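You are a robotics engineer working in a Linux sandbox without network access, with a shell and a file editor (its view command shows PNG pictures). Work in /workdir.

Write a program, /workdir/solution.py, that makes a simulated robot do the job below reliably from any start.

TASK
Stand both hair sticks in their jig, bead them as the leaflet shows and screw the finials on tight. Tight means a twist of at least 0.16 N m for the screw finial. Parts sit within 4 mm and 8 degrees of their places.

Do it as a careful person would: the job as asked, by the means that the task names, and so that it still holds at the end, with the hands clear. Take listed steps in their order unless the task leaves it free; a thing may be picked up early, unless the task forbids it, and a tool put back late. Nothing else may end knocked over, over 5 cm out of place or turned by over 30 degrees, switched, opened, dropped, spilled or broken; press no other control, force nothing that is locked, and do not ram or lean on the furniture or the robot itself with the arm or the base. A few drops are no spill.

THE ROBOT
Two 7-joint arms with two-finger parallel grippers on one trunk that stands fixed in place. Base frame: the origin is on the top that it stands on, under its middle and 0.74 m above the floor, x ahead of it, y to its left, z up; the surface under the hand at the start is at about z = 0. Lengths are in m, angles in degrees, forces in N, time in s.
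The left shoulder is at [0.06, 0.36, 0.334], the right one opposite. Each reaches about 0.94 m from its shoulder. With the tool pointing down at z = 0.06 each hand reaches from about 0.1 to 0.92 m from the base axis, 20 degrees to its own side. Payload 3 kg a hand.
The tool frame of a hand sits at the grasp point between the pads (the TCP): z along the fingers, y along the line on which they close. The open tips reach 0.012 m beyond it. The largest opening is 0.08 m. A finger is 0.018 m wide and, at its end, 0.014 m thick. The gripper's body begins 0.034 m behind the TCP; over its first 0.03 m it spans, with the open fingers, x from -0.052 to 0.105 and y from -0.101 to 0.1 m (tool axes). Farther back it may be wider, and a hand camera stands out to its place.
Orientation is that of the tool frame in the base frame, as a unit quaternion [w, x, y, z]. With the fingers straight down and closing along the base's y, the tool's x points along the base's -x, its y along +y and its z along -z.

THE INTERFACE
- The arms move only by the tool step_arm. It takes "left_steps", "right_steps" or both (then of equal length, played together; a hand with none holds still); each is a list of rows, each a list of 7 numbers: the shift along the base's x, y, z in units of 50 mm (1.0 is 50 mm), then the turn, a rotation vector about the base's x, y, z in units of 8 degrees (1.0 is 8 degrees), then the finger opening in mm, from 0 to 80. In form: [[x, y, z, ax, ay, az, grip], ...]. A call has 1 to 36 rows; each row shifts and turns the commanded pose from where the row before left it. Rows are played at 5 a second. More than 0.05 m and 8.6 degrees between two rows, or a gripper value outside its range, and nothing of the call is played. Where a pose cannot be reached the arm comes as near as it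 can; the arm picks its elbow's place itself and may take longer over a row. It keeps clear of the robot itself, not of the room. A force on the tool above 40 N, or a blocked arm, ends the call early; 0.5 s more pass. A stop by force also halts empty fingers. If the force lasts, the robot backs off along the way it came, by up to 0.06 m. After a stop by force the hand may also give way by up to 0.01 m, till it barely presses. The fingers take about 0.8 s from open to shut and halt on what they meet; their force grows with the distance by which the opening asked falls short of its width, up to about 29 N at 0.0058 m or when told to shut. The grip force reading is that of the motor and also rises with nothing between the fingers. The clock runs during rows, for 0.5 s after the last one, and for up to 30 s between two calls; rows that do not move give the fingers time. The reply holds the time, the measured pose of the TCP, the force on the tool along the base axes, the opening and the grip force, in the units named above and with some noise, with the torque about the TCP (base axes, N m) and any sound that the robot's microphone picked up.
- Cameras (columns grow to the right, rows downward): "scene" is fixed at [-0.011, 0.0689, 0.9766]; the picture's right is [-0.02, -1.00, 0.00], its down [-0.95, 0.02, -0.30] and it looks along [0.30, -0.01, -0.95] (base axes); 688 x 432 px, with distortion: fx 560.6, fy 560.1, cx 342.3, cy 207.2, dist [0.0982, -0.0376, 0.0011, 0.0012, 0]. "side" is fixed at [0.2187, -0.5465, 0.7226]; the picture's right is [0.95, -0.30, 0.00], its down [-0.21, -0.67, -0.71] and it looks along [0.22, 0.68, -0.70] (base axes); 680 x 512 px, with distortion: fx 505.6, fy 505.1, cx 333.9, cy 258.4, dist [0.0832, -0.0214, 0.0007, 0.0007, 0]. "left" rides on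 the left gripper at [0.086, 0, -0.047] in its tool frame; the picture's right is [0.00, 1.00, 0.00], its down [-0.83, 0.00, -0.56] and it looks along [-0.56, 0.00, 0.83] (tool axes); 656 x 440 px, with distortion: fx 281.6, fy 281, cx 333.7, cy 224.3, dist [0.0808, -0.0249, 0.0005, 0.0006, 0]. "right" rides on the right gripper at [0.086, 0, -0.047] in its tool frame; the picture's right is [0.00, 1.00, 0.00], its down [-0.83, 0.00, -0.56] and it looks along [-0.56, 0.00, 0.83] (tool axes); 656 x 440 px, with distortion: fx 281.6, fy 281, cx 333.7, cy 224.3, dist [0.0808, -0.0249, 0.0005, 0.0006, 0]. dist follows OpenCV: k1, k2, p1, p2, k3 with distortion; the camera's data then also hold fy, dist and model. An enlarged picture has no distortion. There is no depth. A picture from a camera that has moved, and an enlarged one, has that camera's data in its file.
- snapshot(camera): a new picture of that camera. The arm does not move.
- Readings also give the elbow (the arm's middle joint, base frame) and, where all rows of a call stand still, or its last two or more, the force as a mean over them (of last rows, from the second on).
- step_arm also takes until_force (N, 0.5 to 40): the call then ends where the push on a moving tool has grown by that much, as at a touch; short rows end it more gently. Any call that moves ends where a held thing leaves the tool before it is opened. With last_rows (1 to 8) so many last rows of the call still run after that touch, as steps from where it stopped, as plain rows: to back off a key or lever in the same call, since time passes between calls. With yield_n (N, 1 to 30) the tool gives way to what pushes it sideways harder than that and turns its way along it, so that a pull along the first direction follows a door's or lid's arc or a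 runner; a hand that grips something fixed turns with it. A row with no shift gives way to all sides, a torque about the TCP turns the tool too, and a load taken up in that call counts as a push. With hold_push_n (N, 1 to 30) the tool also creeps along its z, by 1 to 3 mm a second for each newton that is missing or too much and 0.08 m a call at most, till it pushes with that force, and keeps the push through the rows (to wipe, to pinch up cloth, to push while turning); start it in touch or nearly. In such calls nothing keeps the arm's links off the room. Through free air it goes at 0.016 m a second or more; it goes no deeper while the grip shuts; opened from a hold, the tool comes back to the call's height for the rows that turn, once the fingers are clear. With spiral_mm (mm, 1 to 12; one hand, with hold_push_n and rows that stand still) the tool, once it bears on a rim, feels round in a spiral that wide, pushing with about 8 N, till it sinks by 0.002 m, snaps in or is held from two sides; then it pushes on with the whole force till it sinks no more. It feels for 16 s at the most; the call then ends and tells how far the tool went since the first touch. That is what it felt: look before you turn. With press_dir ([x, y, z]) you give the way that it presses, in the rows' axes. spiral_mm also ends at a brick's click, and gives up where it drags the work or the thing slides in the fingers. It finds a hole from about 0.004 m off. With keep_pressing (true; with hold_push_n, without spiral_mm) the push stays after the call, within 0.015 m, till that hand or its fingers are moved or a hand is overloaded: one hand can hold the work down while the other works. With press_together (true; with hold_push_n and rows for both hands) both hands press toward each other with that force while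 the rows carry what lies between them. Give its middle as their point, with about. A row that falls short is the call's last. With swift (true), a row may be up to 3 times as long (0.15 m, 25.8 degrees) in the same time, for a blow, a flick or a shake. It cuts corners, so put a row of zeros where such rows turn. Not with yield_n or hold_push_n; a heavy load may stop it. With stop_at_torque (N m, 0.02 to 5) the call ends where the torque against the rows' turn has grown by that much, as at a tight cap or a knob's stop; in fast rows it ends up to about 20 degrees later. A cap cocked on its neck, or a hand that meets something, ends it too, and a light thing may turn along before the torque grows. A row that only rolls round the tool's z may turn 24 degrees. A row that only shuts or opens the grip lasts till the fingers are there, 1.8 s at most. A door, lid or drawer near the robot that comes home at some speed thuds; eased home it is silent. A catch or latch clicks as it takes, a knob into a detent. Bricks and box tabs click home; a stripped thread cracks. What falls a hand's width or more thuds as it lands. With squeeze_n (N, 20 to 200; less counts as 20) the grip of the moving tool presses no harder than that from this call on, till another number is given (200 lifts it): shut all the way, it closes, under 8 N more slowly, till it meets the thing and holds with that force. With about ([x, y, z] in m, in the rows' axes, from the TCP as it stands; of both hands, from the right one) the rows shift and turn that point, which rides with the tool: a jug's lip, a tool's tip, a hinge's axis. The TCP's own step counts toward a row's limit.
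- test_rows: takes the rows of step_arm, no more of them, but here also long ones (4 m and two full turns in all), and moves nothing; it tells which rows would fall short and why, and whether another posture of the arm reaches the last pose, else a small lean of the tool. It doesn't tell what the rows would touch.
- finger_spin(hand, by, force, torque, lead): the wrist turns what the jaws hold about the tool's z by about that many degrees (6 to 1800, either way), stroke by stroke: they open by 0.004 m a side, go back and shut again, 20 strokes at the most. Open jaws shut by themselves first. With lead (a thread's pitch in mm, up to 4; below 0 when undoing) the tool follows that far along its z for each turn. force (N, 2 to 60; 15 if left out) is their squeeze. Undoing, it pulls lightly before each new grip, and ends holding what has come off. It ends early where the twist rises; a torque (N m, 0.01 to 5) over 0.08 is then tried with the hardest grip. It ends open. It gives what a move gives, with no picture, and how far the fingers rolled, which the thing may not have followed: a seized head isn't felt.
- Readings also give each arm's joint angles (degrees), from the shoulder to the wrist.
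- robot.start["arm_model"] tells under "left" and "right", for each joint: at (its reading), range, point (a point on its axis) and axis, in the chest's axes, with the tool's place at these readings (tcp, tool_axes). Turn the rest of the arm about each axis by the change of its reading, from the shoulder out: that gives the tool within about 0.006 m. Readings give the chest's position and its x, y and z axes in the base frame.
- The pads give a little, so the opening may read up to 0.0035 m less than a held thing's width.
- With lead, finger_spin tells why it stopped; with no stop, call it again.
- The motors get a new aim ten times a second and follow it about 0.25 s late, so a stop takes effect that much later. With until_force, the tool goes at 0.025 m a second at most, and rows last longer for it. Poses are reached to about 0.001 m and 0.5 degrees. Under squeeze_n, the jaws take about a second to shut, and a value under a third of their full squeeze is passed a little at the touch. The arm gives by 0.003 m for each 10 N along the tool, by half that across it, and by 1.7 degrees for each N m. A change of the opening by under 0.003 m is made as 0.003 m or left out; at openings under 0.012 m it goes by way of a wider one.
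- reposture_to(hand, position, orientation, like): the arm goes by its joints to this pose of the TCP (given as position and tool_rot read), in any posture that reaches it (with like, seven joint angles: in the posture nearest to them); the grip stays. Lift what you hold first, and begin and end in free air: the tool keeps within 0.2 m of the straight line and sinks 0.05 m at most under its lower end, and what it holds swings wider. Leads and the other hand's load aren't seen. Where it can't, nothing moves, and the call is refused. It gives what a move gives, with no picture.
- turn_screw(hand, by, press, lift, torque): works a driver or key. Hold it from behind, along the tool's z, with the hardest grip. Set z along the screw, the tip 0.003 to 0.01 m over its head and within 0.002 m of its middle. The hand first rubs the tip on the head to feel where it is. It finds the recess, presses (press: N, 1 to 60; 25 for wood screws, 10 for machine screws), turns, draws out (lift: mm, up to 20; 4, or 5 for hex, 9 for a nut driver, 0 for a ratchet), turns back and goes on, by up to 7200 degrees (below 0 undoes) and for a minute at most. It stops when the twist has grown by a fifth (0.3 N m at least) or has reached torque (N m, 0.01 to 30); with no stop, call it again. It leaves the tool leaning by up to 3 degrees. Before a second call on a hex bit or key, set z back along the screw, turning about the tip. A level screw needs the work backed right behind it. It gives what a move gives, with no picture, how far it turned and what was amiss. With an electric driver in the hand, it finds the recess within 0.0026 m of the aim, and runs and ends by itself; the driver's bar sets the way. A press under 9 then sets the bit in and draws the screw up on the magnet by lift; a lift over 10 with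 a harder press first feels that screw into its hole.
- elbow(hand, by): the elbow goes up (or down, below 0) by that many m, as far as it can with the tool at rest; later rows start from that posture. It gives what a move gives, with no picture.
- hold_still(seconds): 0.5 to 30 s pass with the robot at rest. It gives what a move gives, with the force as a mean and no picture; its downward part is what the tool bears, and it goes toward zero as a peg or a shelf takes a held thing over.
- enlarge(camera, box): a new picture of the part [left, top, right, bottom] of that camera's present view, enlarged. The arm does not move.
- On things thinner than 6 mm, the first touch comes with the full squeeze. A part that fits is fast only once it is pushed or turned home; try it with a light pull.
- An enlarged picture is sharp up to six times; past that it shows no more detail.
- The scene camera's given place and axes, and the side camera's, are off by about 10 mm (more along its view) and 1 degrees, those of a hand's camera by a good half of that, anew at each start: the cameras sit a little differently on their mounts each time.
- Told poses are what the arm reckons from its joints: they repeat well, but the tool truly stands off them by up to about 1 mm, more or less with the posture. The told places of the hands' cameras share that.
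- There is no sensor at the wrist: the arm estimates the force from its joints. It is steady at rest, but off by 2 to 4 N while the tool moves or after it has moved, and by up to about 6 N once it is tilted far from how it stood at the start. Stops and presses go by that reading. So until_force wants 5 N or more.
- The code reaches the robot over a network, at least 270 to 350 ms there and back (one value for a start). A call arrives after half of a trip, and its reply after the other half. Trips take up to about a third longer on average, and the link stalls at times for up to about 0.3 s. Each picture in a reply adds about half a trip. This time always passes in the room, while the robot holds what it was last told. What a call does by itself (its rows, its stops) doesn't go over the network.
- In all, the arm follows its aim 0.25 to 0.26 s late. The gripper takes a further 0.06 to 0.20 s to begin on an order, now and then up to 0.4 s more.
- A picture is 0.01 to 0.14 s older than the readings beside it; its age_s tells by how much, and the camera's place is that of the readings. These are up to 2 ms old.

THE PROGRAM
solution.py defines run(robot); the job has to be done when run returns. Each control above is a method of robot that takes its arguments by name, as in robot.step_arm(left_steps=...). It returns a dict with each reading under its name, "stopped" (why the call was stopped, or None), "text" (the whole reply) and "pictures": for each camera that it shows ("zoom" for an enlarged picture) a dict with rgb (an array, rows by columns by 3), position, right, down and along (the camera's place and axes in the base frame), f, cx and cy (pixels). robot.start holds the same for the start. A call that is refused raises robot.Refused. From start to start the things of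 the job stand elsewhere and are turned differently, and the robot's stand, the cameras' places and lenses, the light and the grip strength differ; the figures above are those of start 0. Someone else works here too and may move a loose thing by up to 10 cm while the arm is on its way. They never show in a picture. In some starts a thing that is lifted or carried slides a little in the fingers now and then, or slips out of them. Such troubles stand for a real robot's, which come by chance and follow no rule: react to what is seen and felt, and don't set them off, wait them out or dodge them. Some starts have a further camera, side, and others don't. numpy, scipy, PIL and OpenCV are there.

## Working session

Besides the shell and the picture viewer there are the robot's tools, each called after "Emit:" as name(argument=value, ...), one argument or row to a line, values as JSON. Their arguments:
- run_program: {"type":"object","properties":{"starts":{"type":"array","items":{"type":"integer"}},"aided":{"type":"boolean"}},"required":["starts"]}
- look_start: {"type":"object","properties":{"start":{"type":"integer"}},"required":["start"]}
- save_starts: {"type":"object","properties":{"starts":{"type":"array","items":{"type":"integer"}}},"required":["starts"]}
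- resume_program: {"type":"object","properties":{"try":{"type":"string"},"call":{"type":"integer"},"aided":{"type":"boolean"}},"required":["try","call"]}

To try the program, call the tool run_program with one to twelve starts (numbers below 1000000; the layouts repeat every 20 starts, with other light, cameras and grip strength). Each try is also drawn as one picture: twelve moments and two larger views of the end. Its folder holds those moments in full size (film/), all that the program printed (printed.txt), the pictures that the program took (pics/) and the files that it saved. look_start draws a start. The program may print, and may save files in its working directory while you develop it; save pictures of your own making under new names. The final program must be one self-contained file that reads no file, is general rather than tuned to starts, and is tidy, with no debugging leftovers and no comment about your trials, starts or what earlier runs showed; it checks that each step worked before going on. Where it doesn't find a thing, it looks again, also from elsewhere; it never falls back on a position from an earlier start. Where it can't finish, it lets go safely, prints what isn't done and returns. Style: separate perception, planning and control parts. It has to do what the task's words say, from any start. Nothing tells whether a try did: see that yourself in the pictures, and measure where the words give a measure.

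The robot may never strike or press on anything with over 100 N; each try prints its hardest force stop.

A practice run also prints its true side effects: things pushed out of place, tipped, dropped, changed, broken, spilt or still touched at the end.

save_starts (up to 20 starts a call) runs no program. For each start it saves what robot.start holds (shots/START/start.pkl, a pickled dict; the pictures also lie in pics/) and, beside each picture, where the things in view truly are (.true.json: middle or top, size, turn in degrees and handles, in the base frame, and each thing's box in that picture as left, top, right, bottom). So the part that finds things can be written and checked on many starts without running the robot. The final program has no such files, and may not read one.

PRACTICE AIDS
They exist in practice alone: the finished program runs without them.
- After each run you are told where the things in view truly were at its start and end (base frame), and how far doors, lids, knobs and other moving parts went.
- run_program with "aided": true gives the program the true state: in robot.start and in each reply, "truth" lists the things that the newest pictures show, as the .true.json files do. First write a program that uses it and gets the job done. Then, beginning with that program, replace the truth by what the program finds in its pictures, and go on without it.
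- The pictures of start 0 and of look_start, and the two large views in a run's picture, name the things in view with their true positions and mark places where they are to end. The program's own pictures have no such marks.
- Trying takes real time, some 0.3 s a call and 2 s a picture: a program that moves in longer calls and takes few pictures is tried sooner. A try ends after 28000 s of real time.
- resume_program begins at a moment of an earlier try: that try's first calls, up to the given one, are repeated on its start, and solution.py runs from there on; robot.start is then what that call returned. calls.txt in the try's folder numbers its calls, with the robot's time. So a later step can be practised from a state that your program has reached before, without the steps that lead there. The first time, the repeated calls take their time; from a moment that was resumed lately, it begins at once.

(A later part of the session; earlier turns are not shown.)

```bash
cd /workdir && cat src/l_scout.py src/k_control.py
```

```text
# ======================================================================================
# Control: looking round
# ======================================================================================

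class Scout:
    """Moves the hands to look at things, and enters what they see in the bench."""

    def __init__(self, robot, hands, ways):
        self.robot, self.hands, self.ways, self.bench = robot, hands, ways, ways.bench
        self.fixed = [name for name in robot.start["pictures"] if name not in SIDES]

    def park(self, side):
        """Parks an arm; the other one goes first where it is in the way."""
        try:
            self.hands[side].park()
        except NoWay:
            self.hands[OTHER[side]].park()
            self.hands[side].park()

    def start(self, way, opening=None):
        """Parks the other arm and brings a way's own to its first pose."""
        if way is None:
            raise Trouble("neither arm can reach there")
        self.park(OTHER[way.side])
        hand = self.hands[way.side]
        if opening:
            hand.open_to(opening)
        try:
            hand.go(way)
        except NoWay:
            hand.shun_way()
            hand.park()
            hand.go(self.ways.best(way.side, [way.poses]))
        return hand

    def fixed_views(self):
        return [View(self.robot.snapshot(camera=name)["pictures"][name]) for name in self.fixed]

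    def overviews(self):
        """Lists of views of the whole table, each from other places than the last."""
        for side in SIDES:
            self.park(side)
        yield [hand.eye.look() for hand in self.hands.values()]
        yield self.fixed_views()
        for y in (0.0, 0.35, -0.25, 0.7):
            way = self.ways.to_look(np.array([0.33, y, 0.0]), 0.5, (90, 75))
            if way:
                yield [self.start(way).eye.look()] + self.fixed_views()

    def survey(self, names):
        """Finds the larger things, first in the hands' views. The board and the rest lie round the jig."""
        scores = dict.fromkeys(names, 0.0)
        for views in self.overviews():
            for name in [name for name in names if scores[name] < SURE]:
                jig = self.bench.places.get("jig") if name in ("board", "rest") else None
                if name in ("board", "rest") and jig is None:
                    continue
                for score, flat in (hit for view in views for hit in search(view, name, jig and jig.p, 0.42)):
                    if score > max(scores[name], SURE * (name == "jig")):
                        scores[name] = score
                        self.bench.place(name, level_jig(flat) if name == "jig" else flat)
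            if min(scores.values()) >= SURE:
                return
        missing = [name for name in names if name != "rest" and name not in self.bench.places]
        if missing:
            raise Trouble("cannot find the " + " or the ".join(missing))

    def measure_jig(self):
        jig = self.bench.places["jig"]
        for elevations in ((70, 56), (90, 45), (62, 80)):
            way = self.ways.to_look(jig.p, 0.22, elevations, apart=0.1)
            views, = self.start(way).look_twice(way, (jig(JIG_SHAPE.points), 20 * MM))
            fit = find_jig(views, jig)
            if fit.support > 0.75:
                return self.bench.place("jig", fit.pose)
        raise Trouble("cannot make out the jig")

    def tour(self, firsts, distance, elevations):
        """Looks at the table round the given points, then all round the jig. Yields area, way and view."""
        jig = self.bench.places["jig"].p * (1, 1, 0)
        firsts = [point * (1, 1, 0) for point in firsts]
        tiles = [jig + (x, y, 0) for y in (0.0, 0.22, -0.22, 0.42, -0.42) for x in (0.08, -0.12, 0.26)]
        for area in firsts + sorted(tiles, key=lambda tile: np.linalg.norm(tile - firsts[0])):
            way = self.ways.to_look(area, distance, elevations)
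            if way:
                yield area, way, self.start(way).eye.look()

    def find_sticks(self, *firsts):
        """Finds at least one lying stick."""
        for area, way, view in self.tour(firsts, 0.3, (90, 70)):
            for _, rest in search(view, "rest", area, 0.2)[:1]:
                self.bench.place("rest", rest)
            flats = stick_candidates(view, area)[:3]
            regions = [(stick_ends(laid_stick(flat)), 25 * MM) for flat in flats]
            pairs = self.hands[way.side].look_twice(way, *regions) if flats else []
            fits = [fit for fit in map(find_lying_stick, pairs, flats) if fit.support > 0.68]
            for fit in sorted(fits, key=lambda fit: fit.support):
                self.bench.lay_stick(grounded(fit.pose, STICK_SHAPE, 0.0, view.pose.p))
            if fits:
                return
        raise Trouble("cannot find a stick")

    def read_board(self):
        """Finds the bead board and what stands on its pegs."""
        for elevations in ((62, 54), (75,), (48, 68)):
            board = self.bench.places["board"]
            way = self.ways.to_look(board.p, 0.27, elevations)
            found = way and search(self.start(way).eye.look(), "board", board.p, 0.2)
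            if not found:
                self.survey(["board"])
                continue
            self.bench.place("board", found[0][1])
            if found[0][1].gap(board)[0] < 0.04:
                pegs = found[0][1](PEGS)
                views, = self.hands[way.side].look_twice(way, (pegs, 22 * MM))
                found = [identify(views, Pose(peg)) for peg in pegs]
                self.bench.parts = [(part, fit.pose) for part, fit in filter(None, found)]
                return
        raise Trouble("cannot make out the bead board")

    def find_stray(self, part):
        """Finds a part that lies anywhere on the table."""
        for area, way, view in self.tour([*self.bench.drops[:2], self.bench.places["board"].p], 0.32, (68, 55)):
            spots = stray_candidates(view, part, self.bench.resting_spots(area))
            for spot in [spot for spot in spots if self.bench.in_sight(spot, view.pose.p)][:5]:
                fit = find_stray_part([self.hands[way.side].eye.zoom(spot, 16 * MM)], part, spot)
                if fit.support > 0.7:
                    pose = self.measure_stray(part, fit.pose, view.pose.p)
                    if pose:
                        return self.bench.parts.insert(0, (part, pose))
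                    break

    def measure_stray(self, part, rough, eye):
        """A stray part's pose from two close views, or None."""
        shape, height = PART_SHAPES[part.kind], self.bench.ground(rough(part.middle)[None])[0]
        middle = grounded(rough, shape, height, eye)(part.middle)
        for elevations in ((62, 72), (48, 85)):
            way = self.ways.to_look(middle, 0.21, elevations, apart=0.1)
            if way:
                views, = self.start(way).look_twice(way, (middle, 18 * MM))
                fit = find_stray_part(views, part, middle)
                if fit.support > 0.72:
                    return grounded(fit.pose, shape, height, (views[0].pose.p + views[1].pose.p) / 2)
        return None

    def find_part(self, part):
        """The pose of a loose part."""
        for look in (None, self.read_board, partial(self.find_stray, part)):
            if look:
                look()
            for known, pose in self.bench.parts:
                if known == part:
                    return pose
        raise Trouble(f"cannot find a {part}")

    def study(self, points):
        """Two close views from the side of some points over the jig."""
        way = self.ways.to_look(points.mean(0), 0.22, (35, 50), apart=0.09)
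        return self.start(way).look_twice(way, (points, 16 * MM))[0]

    def stands(self, name, look=None):
        """Whether a stick stands on the bottom of a slot; `look` gives views of some points."""
        self.bench.reserve(name)
        stood = self.bench.slot(name).shifted(-UP * SLOT_DEPTH)
        fit = find_standing_stick((look or self.study)(stood(np.outer((SLOT_DEPTH, STICK_LENGTH), UP))), stood)
        if fit.support < 0.45 or abs(fit.pose.p[2] - stood.p[2]) > 4 * MM:
            self.bench.vacate(name)
            return False
        self.bench.tips[name] = Pose(fit.pose(UP * STICK_LENGTH))
        return True

    def bears(self, name, part, look=None):
        """Whether a part sits next above a stick's beads; `look` gives views of some points."""
        seat = self.bench.seat(name)
        if find_seated_part((look or self.study)(seat(part.middle)[None]), part, seat).support < 0.55:
            return False
        if part is FINIAL:
            self.bench.reserve(name, 0.018)
        else:
            self.bench.beads[name].append(part)
        return True


def level_jig(flat):
    return Pose.flat(*flat.p[:2], flat.yaw % 180, JIG_HEIGHT)


# ======================================================================================
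# Control: one hand's moves, grip and camera
# ======================================================================================

class Trouble(Exception):
    """A step that did not work."""


class Refusal(Trouble):
    """A call that the robot did not carry out."""


class NoWay(Trouble):
    """A posture that an arm cannot get to from where it is."""


@dataclass
class Cargo:
    """What a hand holds: the thing's pose in the tool's frame, and the tool's pose as it took it."""
    held: Pose
    grasp: Pose
    width: float
    hull: np.ndarray


class Hand:
    """Moves one arm. All hands share one dict of the newest readings."""

    def __init__(self, robot, side, readings, planner):
        self.robot, self.side, self.readings, self.planner = robot, side, readings, planner
        self.arm = planner.arms[side]
        self.grip = 80.0
        self.cargo, self.load = None, NO_LOAD
        self.aim, self.way = self.pose, None
        self.carried_to = None
        self.eye = Eye(robot, self)

    @property
    def pose(self):
        w, x, y, z = self.readings[self.side + "_tool_rot"]
        return Pose(self.readings[self.side + "_position"], Rotation.from_quat([x, y, z, w]).as_matrix())

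    @property
    def joints(self):
        return np.array(self.readings[self.side + "_joint angles"], float)

    @property
    def other_joints(self):
        return np.array(self.readings[OTHER[self.side] + "_joint angles"], float)

    @property
    def opening(self):
        return self.readings[self.side + "_grip_width"] / MM

    @property
    def twist(self):
        """The torque against a clockwise turn about the vertical, in N m."""
        return float(self.readings[self.side + "_moment"][2])

    @property
    def parked(self):
        return abs(self.joints - Planner.RESTING).max() < 8

    def call(self, method, **arguments):
        try:
            reply = getattr(self.robot, method)(**arguments)
        except self.robot.Refused as refusal:
            raise Refusal(f"{method} was refused: {refusal}") from None
        self.readings.update(reply)
        if self.cargo:
            self.carried_to = (self.pose @ self.cargo.held).p
            if "left the tool" in (reply["stopped"] or ""):
                self.aim = self.pose
                self.lose_cargo()
        return reply

    def play(self, rows, **options):
        return self.call("step_arm", **{self.side + "_steps": rows}, **options)

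    def row(self, shift=(0, 0, 0), spin=(0, 0, 0)):
        return [*(float(v) / 0.05 for v in shift), *(float(np.degrees(v)) / 8 for v in spin), float(self.grip)]

    def rows(self, targets, stride=0.03, swing=7.5):
        """Rows from the present aim through the targets, none longer than the stride and the swing."""
        rows = []
        for start, target in zip([self.aim, *targets], targets):
            distance, angle = start.gap(target)
            count = int(max(1, np.ceil(distance / stride - 1e-6), np.ceil(angle / swing - 1e-6)))
            rows += [self.row((target.p - start.p) / count, rotvec(target.rot @ start.rot.T) / count)] * count
        return rows

    def glide(self, *targets, stride=0.03, swing=7.5, rest=1, **options):
        """Moves along straight lines. Returns why the move stopped early, or None."""
        rows = self.rows(targets, stride, swing) + [self.row()] * rest
        for first in range(0, len(rows), 36):
            stopped = self.play(rows[first:first + 36], **options)["stopped"]
            if stopped:
                self.aim = self.pose
                return stopped
        self.aim = targets[-1]
        distance, angle = self.pose.gap(self.aim)
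        if distance > 6 * MM or angle > 3:
            self.aim = self.pose
            return "it fell short"
        return None

    def reach(self, *targets, **options):
        stopped = self.glide(*targets, **options)
        if stopped:
            raise Trouble(f"the {self.side} hand did not get there: {stopped}")

    def rise(self, height, **options):
        self.reach(self.aim.shifted(UP * height), **options)

    def descend(self, tool):
        """Brings the open fingers down round a thing, feeling for what may be in the way."""
        stopped = self.glide(tool.shifted(UP * 0.025), tool, stride=0.005, until_force=8)
        if stopped and self.pose.gap(tool)[0] > 2.5 * MM:
            raise Trouble(f"the {self.side} fingers met something on their way down")

    def withdraw(self):
        """Takes the open fingers away from the work: back along the tool, then up."""
        away = self.aim.shifted(-0.035 * self.aim.z)
        self.reach(away, away.shifted(UP * 0.05), stride=0.015, rest=2)

    def set_grip(self, opening, squeeze=200):
        self.grip = opening
        self.play([self.row()] * 2, squeeze_n=squeeze)
        if abs(self.opening - opening) > 3.5 if opening else self.readings[self.side + "_grasp_force"] < 20:
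            self.play([self.row()] * 4)

    def open_to(self, opening):
        if self.cargo:
            raise Trouble(f"the {self.side} hand still holds something")
        if abs(self.opening - opening) > 3:
            self.set_grip(opening)

    def take(self, thing, width, shape):
        """Shuts the fingers on a thing of the given pose, width and shape."""
        grasp = self.pose
        self.set_grip(0)
        if self.opening * MM > width + 1.5 * MM:
            self.play([self.row()] * 4)
        self.cargo = Cargo(grasp.inverse() @ thing, grasp, width, np.concatenate(shape.pieces))
        if self.opening * MM > width + 2.5 * MM:
            self.cargo = None
            raise Trouble(f"the {self.side} fingers shut on something else")
        self.check_cargo()

    def check_cargo(self):
        if self.opening * MM < max(self.cargo.width - 5.5 * MM, 1 * MM):
            self.lose_cargo()

    def lose_cargo(self):
        self.cargo, self.load = None, NO_LOAD
        raise Trouble(f"the {self.side} hand is empty")

    def release(self, opening=30):
        self.cargo, self.load = None, NO_LOAD
        self.set_grip(opening)

    def travel(self, joints, target=None):
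        """Goes through free air to a posture; where the robot refuses a move, by another way."""
        target, load = target or self.arm.tool(joints), np.r_[finger_balls(self.opening), self.load]
        for refusals in range(7):
            vias = self.planner.path(self.side, self.joints, joints, self.other_joints, load, direct=refusals % 2 == 0)
            if vias is None:
                break
            for hop in [hop for last, via in zip([self.joints, *vias], vias) for hop in self.arm.hops(last, via)]:
                pose = target if np.allclose(hop, joints) else self.arm.tool(hop)
                try:
                    self.hop(hop, pose)
                except Refusal:
                    if refusals % 2:
                        self.glide(*map(self.arm.tool, np.linspace(self.joints, hop, 8)[1:-1]), pose)
                    break
            else:
                return
        distance, angle = self.pose.gap(target)
        if distance > 3 * MM or angle > 2:
            raise NoWay(f"the {self.side} arm finds no way there")

    def hop(self, joints, pose):
        x, y, z, w = Rotation.from_matrix(pose.rot).as_quat().tolist()
        stopped = self.call("reposture_to", hand=self.side, position=pose.p.tolist(),
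                            orientation=[w, x, y, z], like=joints.tolist())["stopped"]
        self.aim = pose
        if stopped or self.pose.gap(pose)[0] > 0.01:
            self.aim = self.pose
            raise Trouble(f"the {self.side} arm was stopped on its way: {stopped}")
        if self.cargo:
            self.check_cargo()

    def go(self, way):
        """Travels to the first pose of a planned way, and comes to rest there."""
        if way is None:
            raise Trouble(f"the {self.side} arm cannot reach there")
        self.way = way
        self.travel(way.joints, way.poses[0])
        self.play([self.row()])

    def shun_way(self):
        """Makes later plans prefer other postures than the one last gone to."""
        if self.way:
            self.planner.shunned[self.side].append(self.way.joints)

    def forget(self):
        self.planner.shunned[self.side], self.carried_to = [], None

    def park(self):
        if not self.parked:
            self.travel(Planner.RESTING)
        self.way = None

    def calibrate(self):
        """Finds where the camera sits on the hand, by looking at the empty fingers."""
        self.set_grip(24)
        self.eye.find_pads()
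        sightings = self.eye.study_pads()
        self.set_grip(80)
        return self.eye.settle_mount(sightings + self.eye.study_pads())

    def look_twice(self, way, *regions):
        """Enlarged pictures of each region (points, margin), from the first two poses of a way."""
        poses = sorted(way.poses[:2], key=lambda pose: pose.gap(self.aim)[0])
        pictures = []
        for pose in poses:
            if pose.gap(self.aim)[0] > 1 * MM:
                self.reach(pose, rest=2)
            pictures.append([self.eye.zoom(*region) for region in regions])
        return [list(views) for views in zip(*pictures)]
```

```bash
cd /workdir && cat src/j_ways.py src/ib_bench.py
```

```text
# ======================================================================================
# Planning: ways to look at things, to take them and to put them in place
# ======================================================================================

LEANS, CRAMPED_LEANS = (0, 12, 20, 28), (-8, -14, -18, -21)
OPEN, STICK_OPEN = 30, 24
ORBIT_STEP, STARTED = 30, 5 * MM


@dataclass(frozen=True)
class StickGrasp:
    """Where a stick is held, how far the hand leans over its rod and rolls round it, and what speaks against that."""
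    along: float
    lean: float
    roll: float
    cost: float

    @property
    def on_rod(self):
        return self.along > COLLAR_TOP


def stick_grasps(*places):
    return [StickGrasp(along * MM, lean, roll, cost + abs(roll) / 15)
            for along, lean, cost in places for roll in ((0, -14, 14) if along * MM > COLLAR_TOP else (0,))]


STANDING_GRASPS = stick_grasps((135, 30, 0.0), (165, 30, 0.2), (135, 15, 0.2), (165, 15, 0.3), (165, 0, 0.2), (76, 30, 0.0))
FETCHING_GRASPS = stick_grasps((76, 0, 0.0), (76, 15, 0.1), (45, 0, 0.3), (45, 15, 0.4), (135, 0, 1.0), (135, 15, 1.0))


@dataclass
class Way:
    """Poses for one hand to follow, with its posture at the first and what speaks against it all."""
    side: str
    poses: list
    joints: np.ndarray
    cost: float


def cheapest(ways):
    return min((way for way in ways if way and way.cost < BARRED), key=lambda way: way.cost, default=None)


def finger_points(opening):
    """Points all over the two fingers, in the tool's frame."""
    pad = itertools.product(np.linspace(-9, 9, 5), np.linspace(0, 14, 4), (11.5, 4, -4))
    stem = itertools.product((-10, 0, 10), (8, 16, 24), (-14, -24))
    points = np.array([*pad, *stem]) + (0, opening / 2, 0)
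    return np.r_[points, points * (1, -1, 1)] * MM


def with_room(tool, details, back, depths, opening):
    """The tool drawn back by the least of the depths at which its open fingers touch nothing."""
    for depth in depths:
        pose = tool.shifted(back * depth * MM)
        if details.distance(pose(finger_points(opening))).min() > 1 * MM:
            return pose
    return None


def viewpoint(point, distance, heading, elevation):
    """The tool's pose whose camera looks down at a point; past 90 degrees the hand is upside down."""
    tool = tool_pose(ORIGIN, heading, 55.8 - elevation)
    camera = tool @ TOLD_MOUNT
    return tool.shifted(point - distance * camera.z - camera.p)


def side_by_side(tool, apart):
    return [tool.shifted(side * apart / 2 * tool.y) for side in (-1, 1)]


def peeking(tool, tip):
    """Two places over a rod's tip from which the camera sees it past the fingers."""
    tool = tool.shifted(UP * 0.025)
    x, _, z = tool.inverse()(tip)
    return side_by_side(tool.shifted(-max(0.034 - 0.77 * x - z, 0) * tool.z), 0.05)


def stick_grasp(stick, grasp, details):
    """The tool's pose that takes a lying stick with the camera over its blade, or None."""
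    across = unit(np.cross(UP, stick.z))
    level = Pose(stick(UP * grasp.along), np.array([stick.z, across, np.cross(stick.z, across)]).T)
    tool = level @ Pose(rot=turn(EX, grasp.roll)) @ tool_pose(ORIGIN, 0, -grasp.lean)
    depths = (7, 8, 9) if grasp.lean == 15 or (grasp.lean == 0 and not grasp.on_rod) else (2.5, 6.5, 7.5, 8.5, 9.5, 10.2)
    return with_room(tool, details, -tool.z, depths, STICK_OPEN)


def part_grasps(part, pose, headings, lean, details):
    """The tool's poses that take a part by its sides."""
    depths = np.arange({"spacer bead": 6, "finial": 3}.get(part.kind, 4), 9.5)
    tools = [with_room(tool_pose(pose(part.middle), heading, -lean), details, UP, depths, OPEN) for heading in headings]
    return [tool for tool in tools if tool]


def orbit(tool, centre, degrees, step=15.0):
    """The poses of a tool that turns clockwise about the vertical through a point."""
    angles = np.linspace(0, degrees, int(np.ceil(abs(degrees) / step - 1e-6)) + 1)
    return [tool.turned(turn(UP, -angle), centre) for angle in angles]


class Ways:
    """Plans ways for the hands, from the newest readings and what is known of the bench."""

    def __init__(self, planner, bench, readings):
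        self.planner, self.bench, self.readings = planner, bench, readings

    def joints(self, side):
        return np.array(self.readings[side + "_joint angles"], float)

    def rate(self, side, options, extra=0.0, other_joints=Planner.RESTING):
        if not len(options):
            return []
        choices = self.planner.rate(side, options, self.joints(side), other_joints)
        return [Way(side, poses, choice.joints, choice.cost + more)
                for poses, choice, more in zip(options, choices, np.broadcast_to(extra, len(options)))]

    def best(self, side, options, extra=0.0):
        return cheapest(self.rate(side, options, extra))

    def change(self, side):
        """What it costs to park the other arm first."""
        return 0.4 * (abs(self.joints(OTHER[side]) - Planner.RESTING).max() > 8)

    def to_look(self, point, distance, elevations=(90, 70), apart=0.08, sides=SIDES):
        """Two places side by side, from which either hand sees a point."""
        ways = []
        for side in sides:
            tools = [viewpoint(point, distance, heading, elevation) for heading in HEADINGS for elevation in elevations]
            options = [side_by_side(tool, apart) for tool in tools
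                       if self.planner.sees(side, tool, [point], Planner.RESTING)]
            ways.append(self.best(side, options, self.change(side)))
        return cheapest(ways)

    def to_watch(self, slot, other_way):
        """Two places from which a hand sees the other one's stick over its slot, best along the jig."""
        side, other, postures = OTHER[other_way.side], self.planner.arms[other_way.side], [other_way.joints]
        for pose in other_way.poses[1:]:
            postures += list(other.solve(pose.p, pose.rot, postures[-1])[0])
        marks = slot.p + np.outer((0.003, 0.03, 0.06), UP)
        options, extra = [], []
        for heading, elevation, distance in itertools.product(range(10, 360, 20), (32, 47, 130, 145), (0.26, 0.34)):
            poses = side_by_side(viewpoint(marks[1], distance, heading, elevation), 0.09)
            if all(self.planner.sees(side, pose, marks, postures[:2]) for pose in poses):
                options.append(poses)
                extra.append(2 * np.cos(np.radians(heading)) ** 2 + 3 * distance)
        return cheapest(self.rate(side, options, extra, np.array(postures)))

    def to_take(self, side, grasps, extra=0.0, hover=0.09):
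        return self.rate(side, [[tool.shifted(UP * hover), tool] for tool in grasps], extra)

    def to_stand(self, side, held, slot, dearest=BARRED):
        """From over a slot down into it and away from the stick again, such that the other hand can watch."""
        options = []
        for yaw in (0, 180):
            tool = slot @ Pose.flat(0, 0, yaw) @ held.inverse()
            home = tool.shifted(-UP * SLOT_DEPTH)
            options.append([tool.shifted(UP * 0.025), tool, home, home.shifted(-0.035 * home.z)])
        ways = sorted(self.rate(side, options), key=lambda way: way.cost)
        return next((way for way in ways if way.cost < dearest and self.to_watch(slot, way)), None)

    def stick_takes(self, sticks, grasps):
        """All ways to take one of the sticks, the best first, each with its stick and grasp."""
        found = []
        for side in SIDES:
            choices = [(stick, grasp, stick_grasp(stick, grasp, details))
                       for stick, details in ((stick, self.bench.details(stick)) for stick in sticks) for grasp in grasps]
            choices = [choice for choice in choices if choice[2]]
            ways = self.to_take(side, [tool for *_, tool in choices], [grasp.cost for _, grasp, _ in choices])
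            found += [(way, stick, grasp) for way, (stick, grasp, _) in zip(ways, choices) if way.cost < BARRED]
        return sorted(found, key=lambda take: take[0].cost)

    def to_take_for_standing(self, sticks, slot):
        """The way, the stick and the grasp that best get a stick into the slot, or None."""
        best, least, standing = None, 7.0, {}
        for way, stick, grasp in self.stick_takes(sticks, STANDING_GRASPS):
            if way.cost > least:
                break
            held = way.poses[-1].inverse() @ stick
            key = way.side, grasp, abs(held.x[1]) > 0.7
            if key not in standing:
                standing[key] = self.to_stand(way.side, held, slot, least - way.cost)
            if standing[key] and way.cost + standing[key].cost < least:
                best, least = (way, stick, grasp), way.cost + standing[key].cost
        return best

    def free_spots(self, near):
        """Points of the bare table, those with more room and nearer by first."""
        jig = self.bench.places["jig"].p
        spots = area_points(0.44, 0.8, 0.0, 0.04) + (0.4, jig[1], 0)
        room = np.minimum(self.bench.free_space(spots), cdist(spots, ARM_FEET).min(1) - 0.2)
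        return spots[np.argsort(0.1 * np.linalg.norm(spots - near * (1, 1, 0), axis=1) - np.minimum(room, 0.1))]

    def to_lay_for_standing(self, side, held, slot):
        """A way to lay a stick on the table where it can be taken anew and stood."""
        lying = [Pose.flat(*spot[:2], yaw, 7 * MM) @ Pose(-0.11 * EX, np.array([EY, UP, EX]).T)
                 for spot in self.free_spots(slot.p)[:24] for yaw in range(0, 360, 45)]
        lying = [stick for stick in lying
                 if self.bench.free_space(stick(np.outer(np.linspace(0, 0.2, 9), UP)) * (1, 1, 0)).min() > 0.035]
        upright = Pose.flat(0, 0, 0 if abs(held.x[1]) > 0.7 else 90)
        flips = [upright, upright @ Pose.flat(0, 0, 180)]
        tools = [min((stick @ flip @ held.inverse() for flip in flips), key=lambda tool: tool.z[2]) for stick in lying]
        ways = sorted(zip(self.to_take(side, tools), lying), key=lambda pair: pair[0].cost)
        ways = [(way, stick) for way, stick in ways if way.cost < 3][:30]
        take = self.to_take_for_standing([stick for _, stick in ways], slot)
        return next((way for way, stick in ways if take and stick is take[1]), None)

    def to_lay(self, side, cargo):
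        """A way to put something on the table just as it was taken."""
        ways = []
        for spots in np.array_split(self.free_spots(cargo.grasp.p)[:120], 15):
            tools = [Pose(spot + UP * 0.015, turn(UP, yaw) @ cargo.grasp.rot) for spot in spots for yaw in range(0, 360, 60)]
            room = np.array([self.bench.free_space((tool @ cargo.held)(cargo.hull) * (1, 1, 0)).min() for tool in tools])
            ways += self.to_take(side, tools, 20 * np.clip(0.05 - room, 0, None) + BARRED * (room < 0.01))
            if min(way.cost for way in ways) < 3:
                break
        return cheapest(ways)

    def over_rod(self, held, tip):
        """The tool's poses that put a held part's foot on a rod's tip."""
        return [Pose(tip.p, turn(UP, heading)) @ held.inverse() for heading in HEADINGS]

    def to_thread(self, side, held, tip):
        """Two places to look at a rod's tip from, then onto the tip and down the rod."""
        options = [[*peeking(tool, tip.p), tool, tool.shifted(UP * (tip.p[2] - 0.022 - tool.p[2]))]
                   for tool in self.over_rod(held, tip)]
        return self.best(side, options)

    def to_screw(self, side, held, tip, extra=0.0):
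        """Two places to look at a rod's tip from, then onto the tip and round it as far as may be."""
        ways = []
        for span in (240, 180, 120, 90, 60):
            options = [[*peeking(tool, tip.p), *orbit(tool.shifted(-UP * STARTED), tip.p, span, ORBIT_STEP)]
                       for tool in self.over_rod(held, tip)]
            ways.append(self.best(side, options, extra + 120 / span))
            if ways[-1] and ways[-1].cost < extra + 2.5:
                break
        return cheapest(ways)

    def to_take_part(self, part, pose, tip):
        """The best way to take a part such that it can be brought onto a rod, and the part's pose for that."""
        details = self.bench.details(pose)
        onward = self.to_screw if part is FINIAL else self.to_thread
        ends = [pose] if part is FINIAL else [pose, pose.turned(turn(pose.y, 180), pose(part.middle))]
        if abs(pose.z[2]) > 0.97:
            ends = [max(ends, key=lambda end: end.z[2])]
            choices = [(HEADINGS, lean, lean / 20) for lean in LEANS]
            choices += [(range(0, 360, 10), lean, 0.5) for lean in CRAMPED_LEANS]
        else:
            choices = [([heading_of(pose.z) + back], lean, 0.0) for lean in (0, 35, 20, -18, 45) for back in (0, 180)]
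        best, least = None, BARRED
        for headings, lean, extra in choices:
            grasps = part_grasps(part, pose, headings, lean, details)
            for side in SIDES:
                take = cheapest(self.to_take(side, grasps, self.change(side) + extra, hover=0.035))
                for end in ends if take else ():
                    held = take.poses[-1].inverse() @ end
                    rest = held.z[2] < 0.4 and take.cost < least and onward(side, held, tip)
                    if rest and take.cost + rest.cost < least:
                        best, least = (take, end), take.cost + rest.cost
            if least < 3.5:
                break
        return best

    def to_fetch_part(self, part, pose):
        """The best way to take a part anyhow."""
        details = self.bench.details(pose)
        headings = heading_of(pose.z) + np.arange(0, 360, 10)
        grasps = [tool for lean in (0, 20, 35, -14, -20) for tool in part_grasps(part, pose, headings, lean, details)]
        return cheapest(way for side in SIDES for way in self.to_take(side, grasps, hover=0.035))

    def to_tighten(self, tip):
        """A way to screw a finial that sits on a rod's tip, with either hand."""
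        ways = []
        for lean in LEANS:
            held = tool_pose(FINIAL.middle + 3 * MM * UP, 0, -lean).inverse()
            ways += [self.to_screw(side, held, tip, self.change(side) + lean / 20) for side in SIDES]
            if cheapest(ways) and cheapest(ways).cost < 2.5:
                break
        return cheapest(ways)


# ======================================================================================
# Planning: what is known of the bench
# ======================================================================================

class Bench:
    """The places of the kit's things. It keeps the planner's room in step with them."""

    def __init__(self, room):
        self.room = room
        self.places = {}
        self.sticks = []
        self.parts = []
        self.drops = []
        self.tips = {}
        self.beads = {name: [] for name in SLOTS}
        room.put_box("unseen", Pose(), (0.2, -2, 0), (2, 2, 0.29))

    def place(self, name, pose):
        self.places[name] = pose
        if name == "jig":
            x, y = pose.p[:2]
            self.room.put_box(name, pose, (-0.077, -0.03, -JIG_HEIGHT), (0.077, 0.03, 1 * MM))
            self.room.put_box("left wall", Pose(), (-2, y + 0.54, 0), (2, 3, 2))
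            self.room.put_box("back wall", Pose(), (x + 0.44, -3, 0), (3, 3, 2))
            self.room.put_box("next kit", Pose(), (-2, -2, 0), (2, y - 0.4, 0.06))
            self.room.put_easel("next leaflet", Pose.flat(x + 0.17, y - 0.9, -90), 0.9)
        elif name == "leaflet":
            self.room.put_easel(name, pose @ Pose(-5 * MM * EY), LEAFLET_WIDTH + 0.02)
            self.room.solids.pop("unseen", None)
        elif name == "board":
            self.room.put_box(name, pose, (-0.075, -0.095, 0), (0.075, 0.095, 0.041))
        elif name == "rest":
            self.room.put_box(name, pose, (-0.075, -0.05, 0), (0.075, 0.05, 0.028))

    def lay_stick(self, stick):
        """Enters a lying stick, in the place of any that was known to lie there."""
        self.sticks = [other for other in self.sticks
                       if np.any(abs(stick.inverse()(other(STICK_MIDDLE)) - STICK_MIDDLE) > (0.008, 0.008, 0.1))] + [stick]

    def forget_part(self, middle):
        self.parts = [(part, pose) for part, pose in self.parts if np.linalg.norm(pose(part.middle) - middle) > 5 * MM]

    def slot(self, name):
        return self.places["jig"] @ SLOTS[name]

    def reserve(self, name, height=0.0):
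        """Keeps the arms off a slot's stick, and off what reaches so far over its tip."""
        top = STICK_LENGTH - SLOT_DEPTH + height
        self.room.put_box(name + " stick", self.slot(name), (-0.006, -0.006, 0), (0.006, 0.006, top))

    def vacate(self, name):
        self.room.solids.pop(name + " stick", None)

    def seat(self, name):
        """Where the next part's foot comes to rest on a standing stick."""
        tip = self.tips[name].p
        return Pose(tip + unit(self.slot(name).p - tip) * self.bare(name))

    def bare(self, name):
        """The length of a stick's rod that is still without beads."""
        return STICK_LENGTH - COLLAR_TOP - sum(part.height for part in self.beads[name])

    def details(self, taken):
        """The room as the fingers meet it, without the thing at the pose that is to be taken."""
        room = self.room.without("board", "rest")
        board, rest = self.places.get("board"), self.places.get("rest")
        if board:
            room.put_box("board", board, (-0.075, -0.095, 0), (0.075, 0.095, BOARD_HEIGHT))
            for k, peg in enumerate(board(PEGS)):
                if np.linalg.norm(peg - taken.p) > 5 * MM:
                    room.put_box(f"peg {k}", Pose(peg * (1, 1, 0)), (-0.004, -0.004, 0), (0.004, 0.004, PIN_HEIGHT))
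        if rest:
            room.put_box("rest", rest, (-0.075, -0.05, 0), (0.075, 0.05, REST_HEIGHT))
            for x in RAILS:
                room.put_box(f"rail {x}", rest, (x - RAIL_WIDTH / 2, -0.05, 0), (x + RAIL_WIDTH / 2, 0.05, RAIL_HEIGHT))
        for k, (part, pose) in enumerate(self.parts):
            if pose is not taken:
                half = part.width / 2
                room.put_box(f"part {k}", pose, (-half, -half, 0), (half, half, part.height))
        for k, stick in enumerate(self.sticks):
            if stick.gap(taken)[0] > 5 * MM:
                room.put_box(f"stick {k}", stick, (-0.005, -0.005, 0), (0.005, 0.005, STICK_LENGTH))
        return room

    def ground(self, points):
        """The height of the flat top under each point."""
        heights = np.zeros(len(points))
        for name, (length, width, height) in FLAT_TOPS.items():
            if name in self.places:
                local = self.places[name].inverse()(points)[:, :2]
                heights[np.all(abs(local) < (length / 2, width / 2), 1)] = height
        return heights

    def resting_spots(self, near):
        """Points round another at which the middle of a stray part may be."""
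        spots = area_points(0.5, 0.5, 7 * MM, 3 * MM) + near * (1, 1, 0)
        return spots + np.outer(self.ground(spots), UP)

    def in_sight(self, point, eye):
        room = self.room.without("board", "rest", "next kit")
        return room.distance(np.linspace(point, eye, 100)).min() > 2 * MM

    def free_space(self, points):
        """How far points on the table are from all that is known to be there."""
        room = self.details(Pose(UP)).without("table")
        return np.minimum(room.distance(points + 5 * MM * UP), cdist(points, ARM_FEET).min(1) - 0.11)
```

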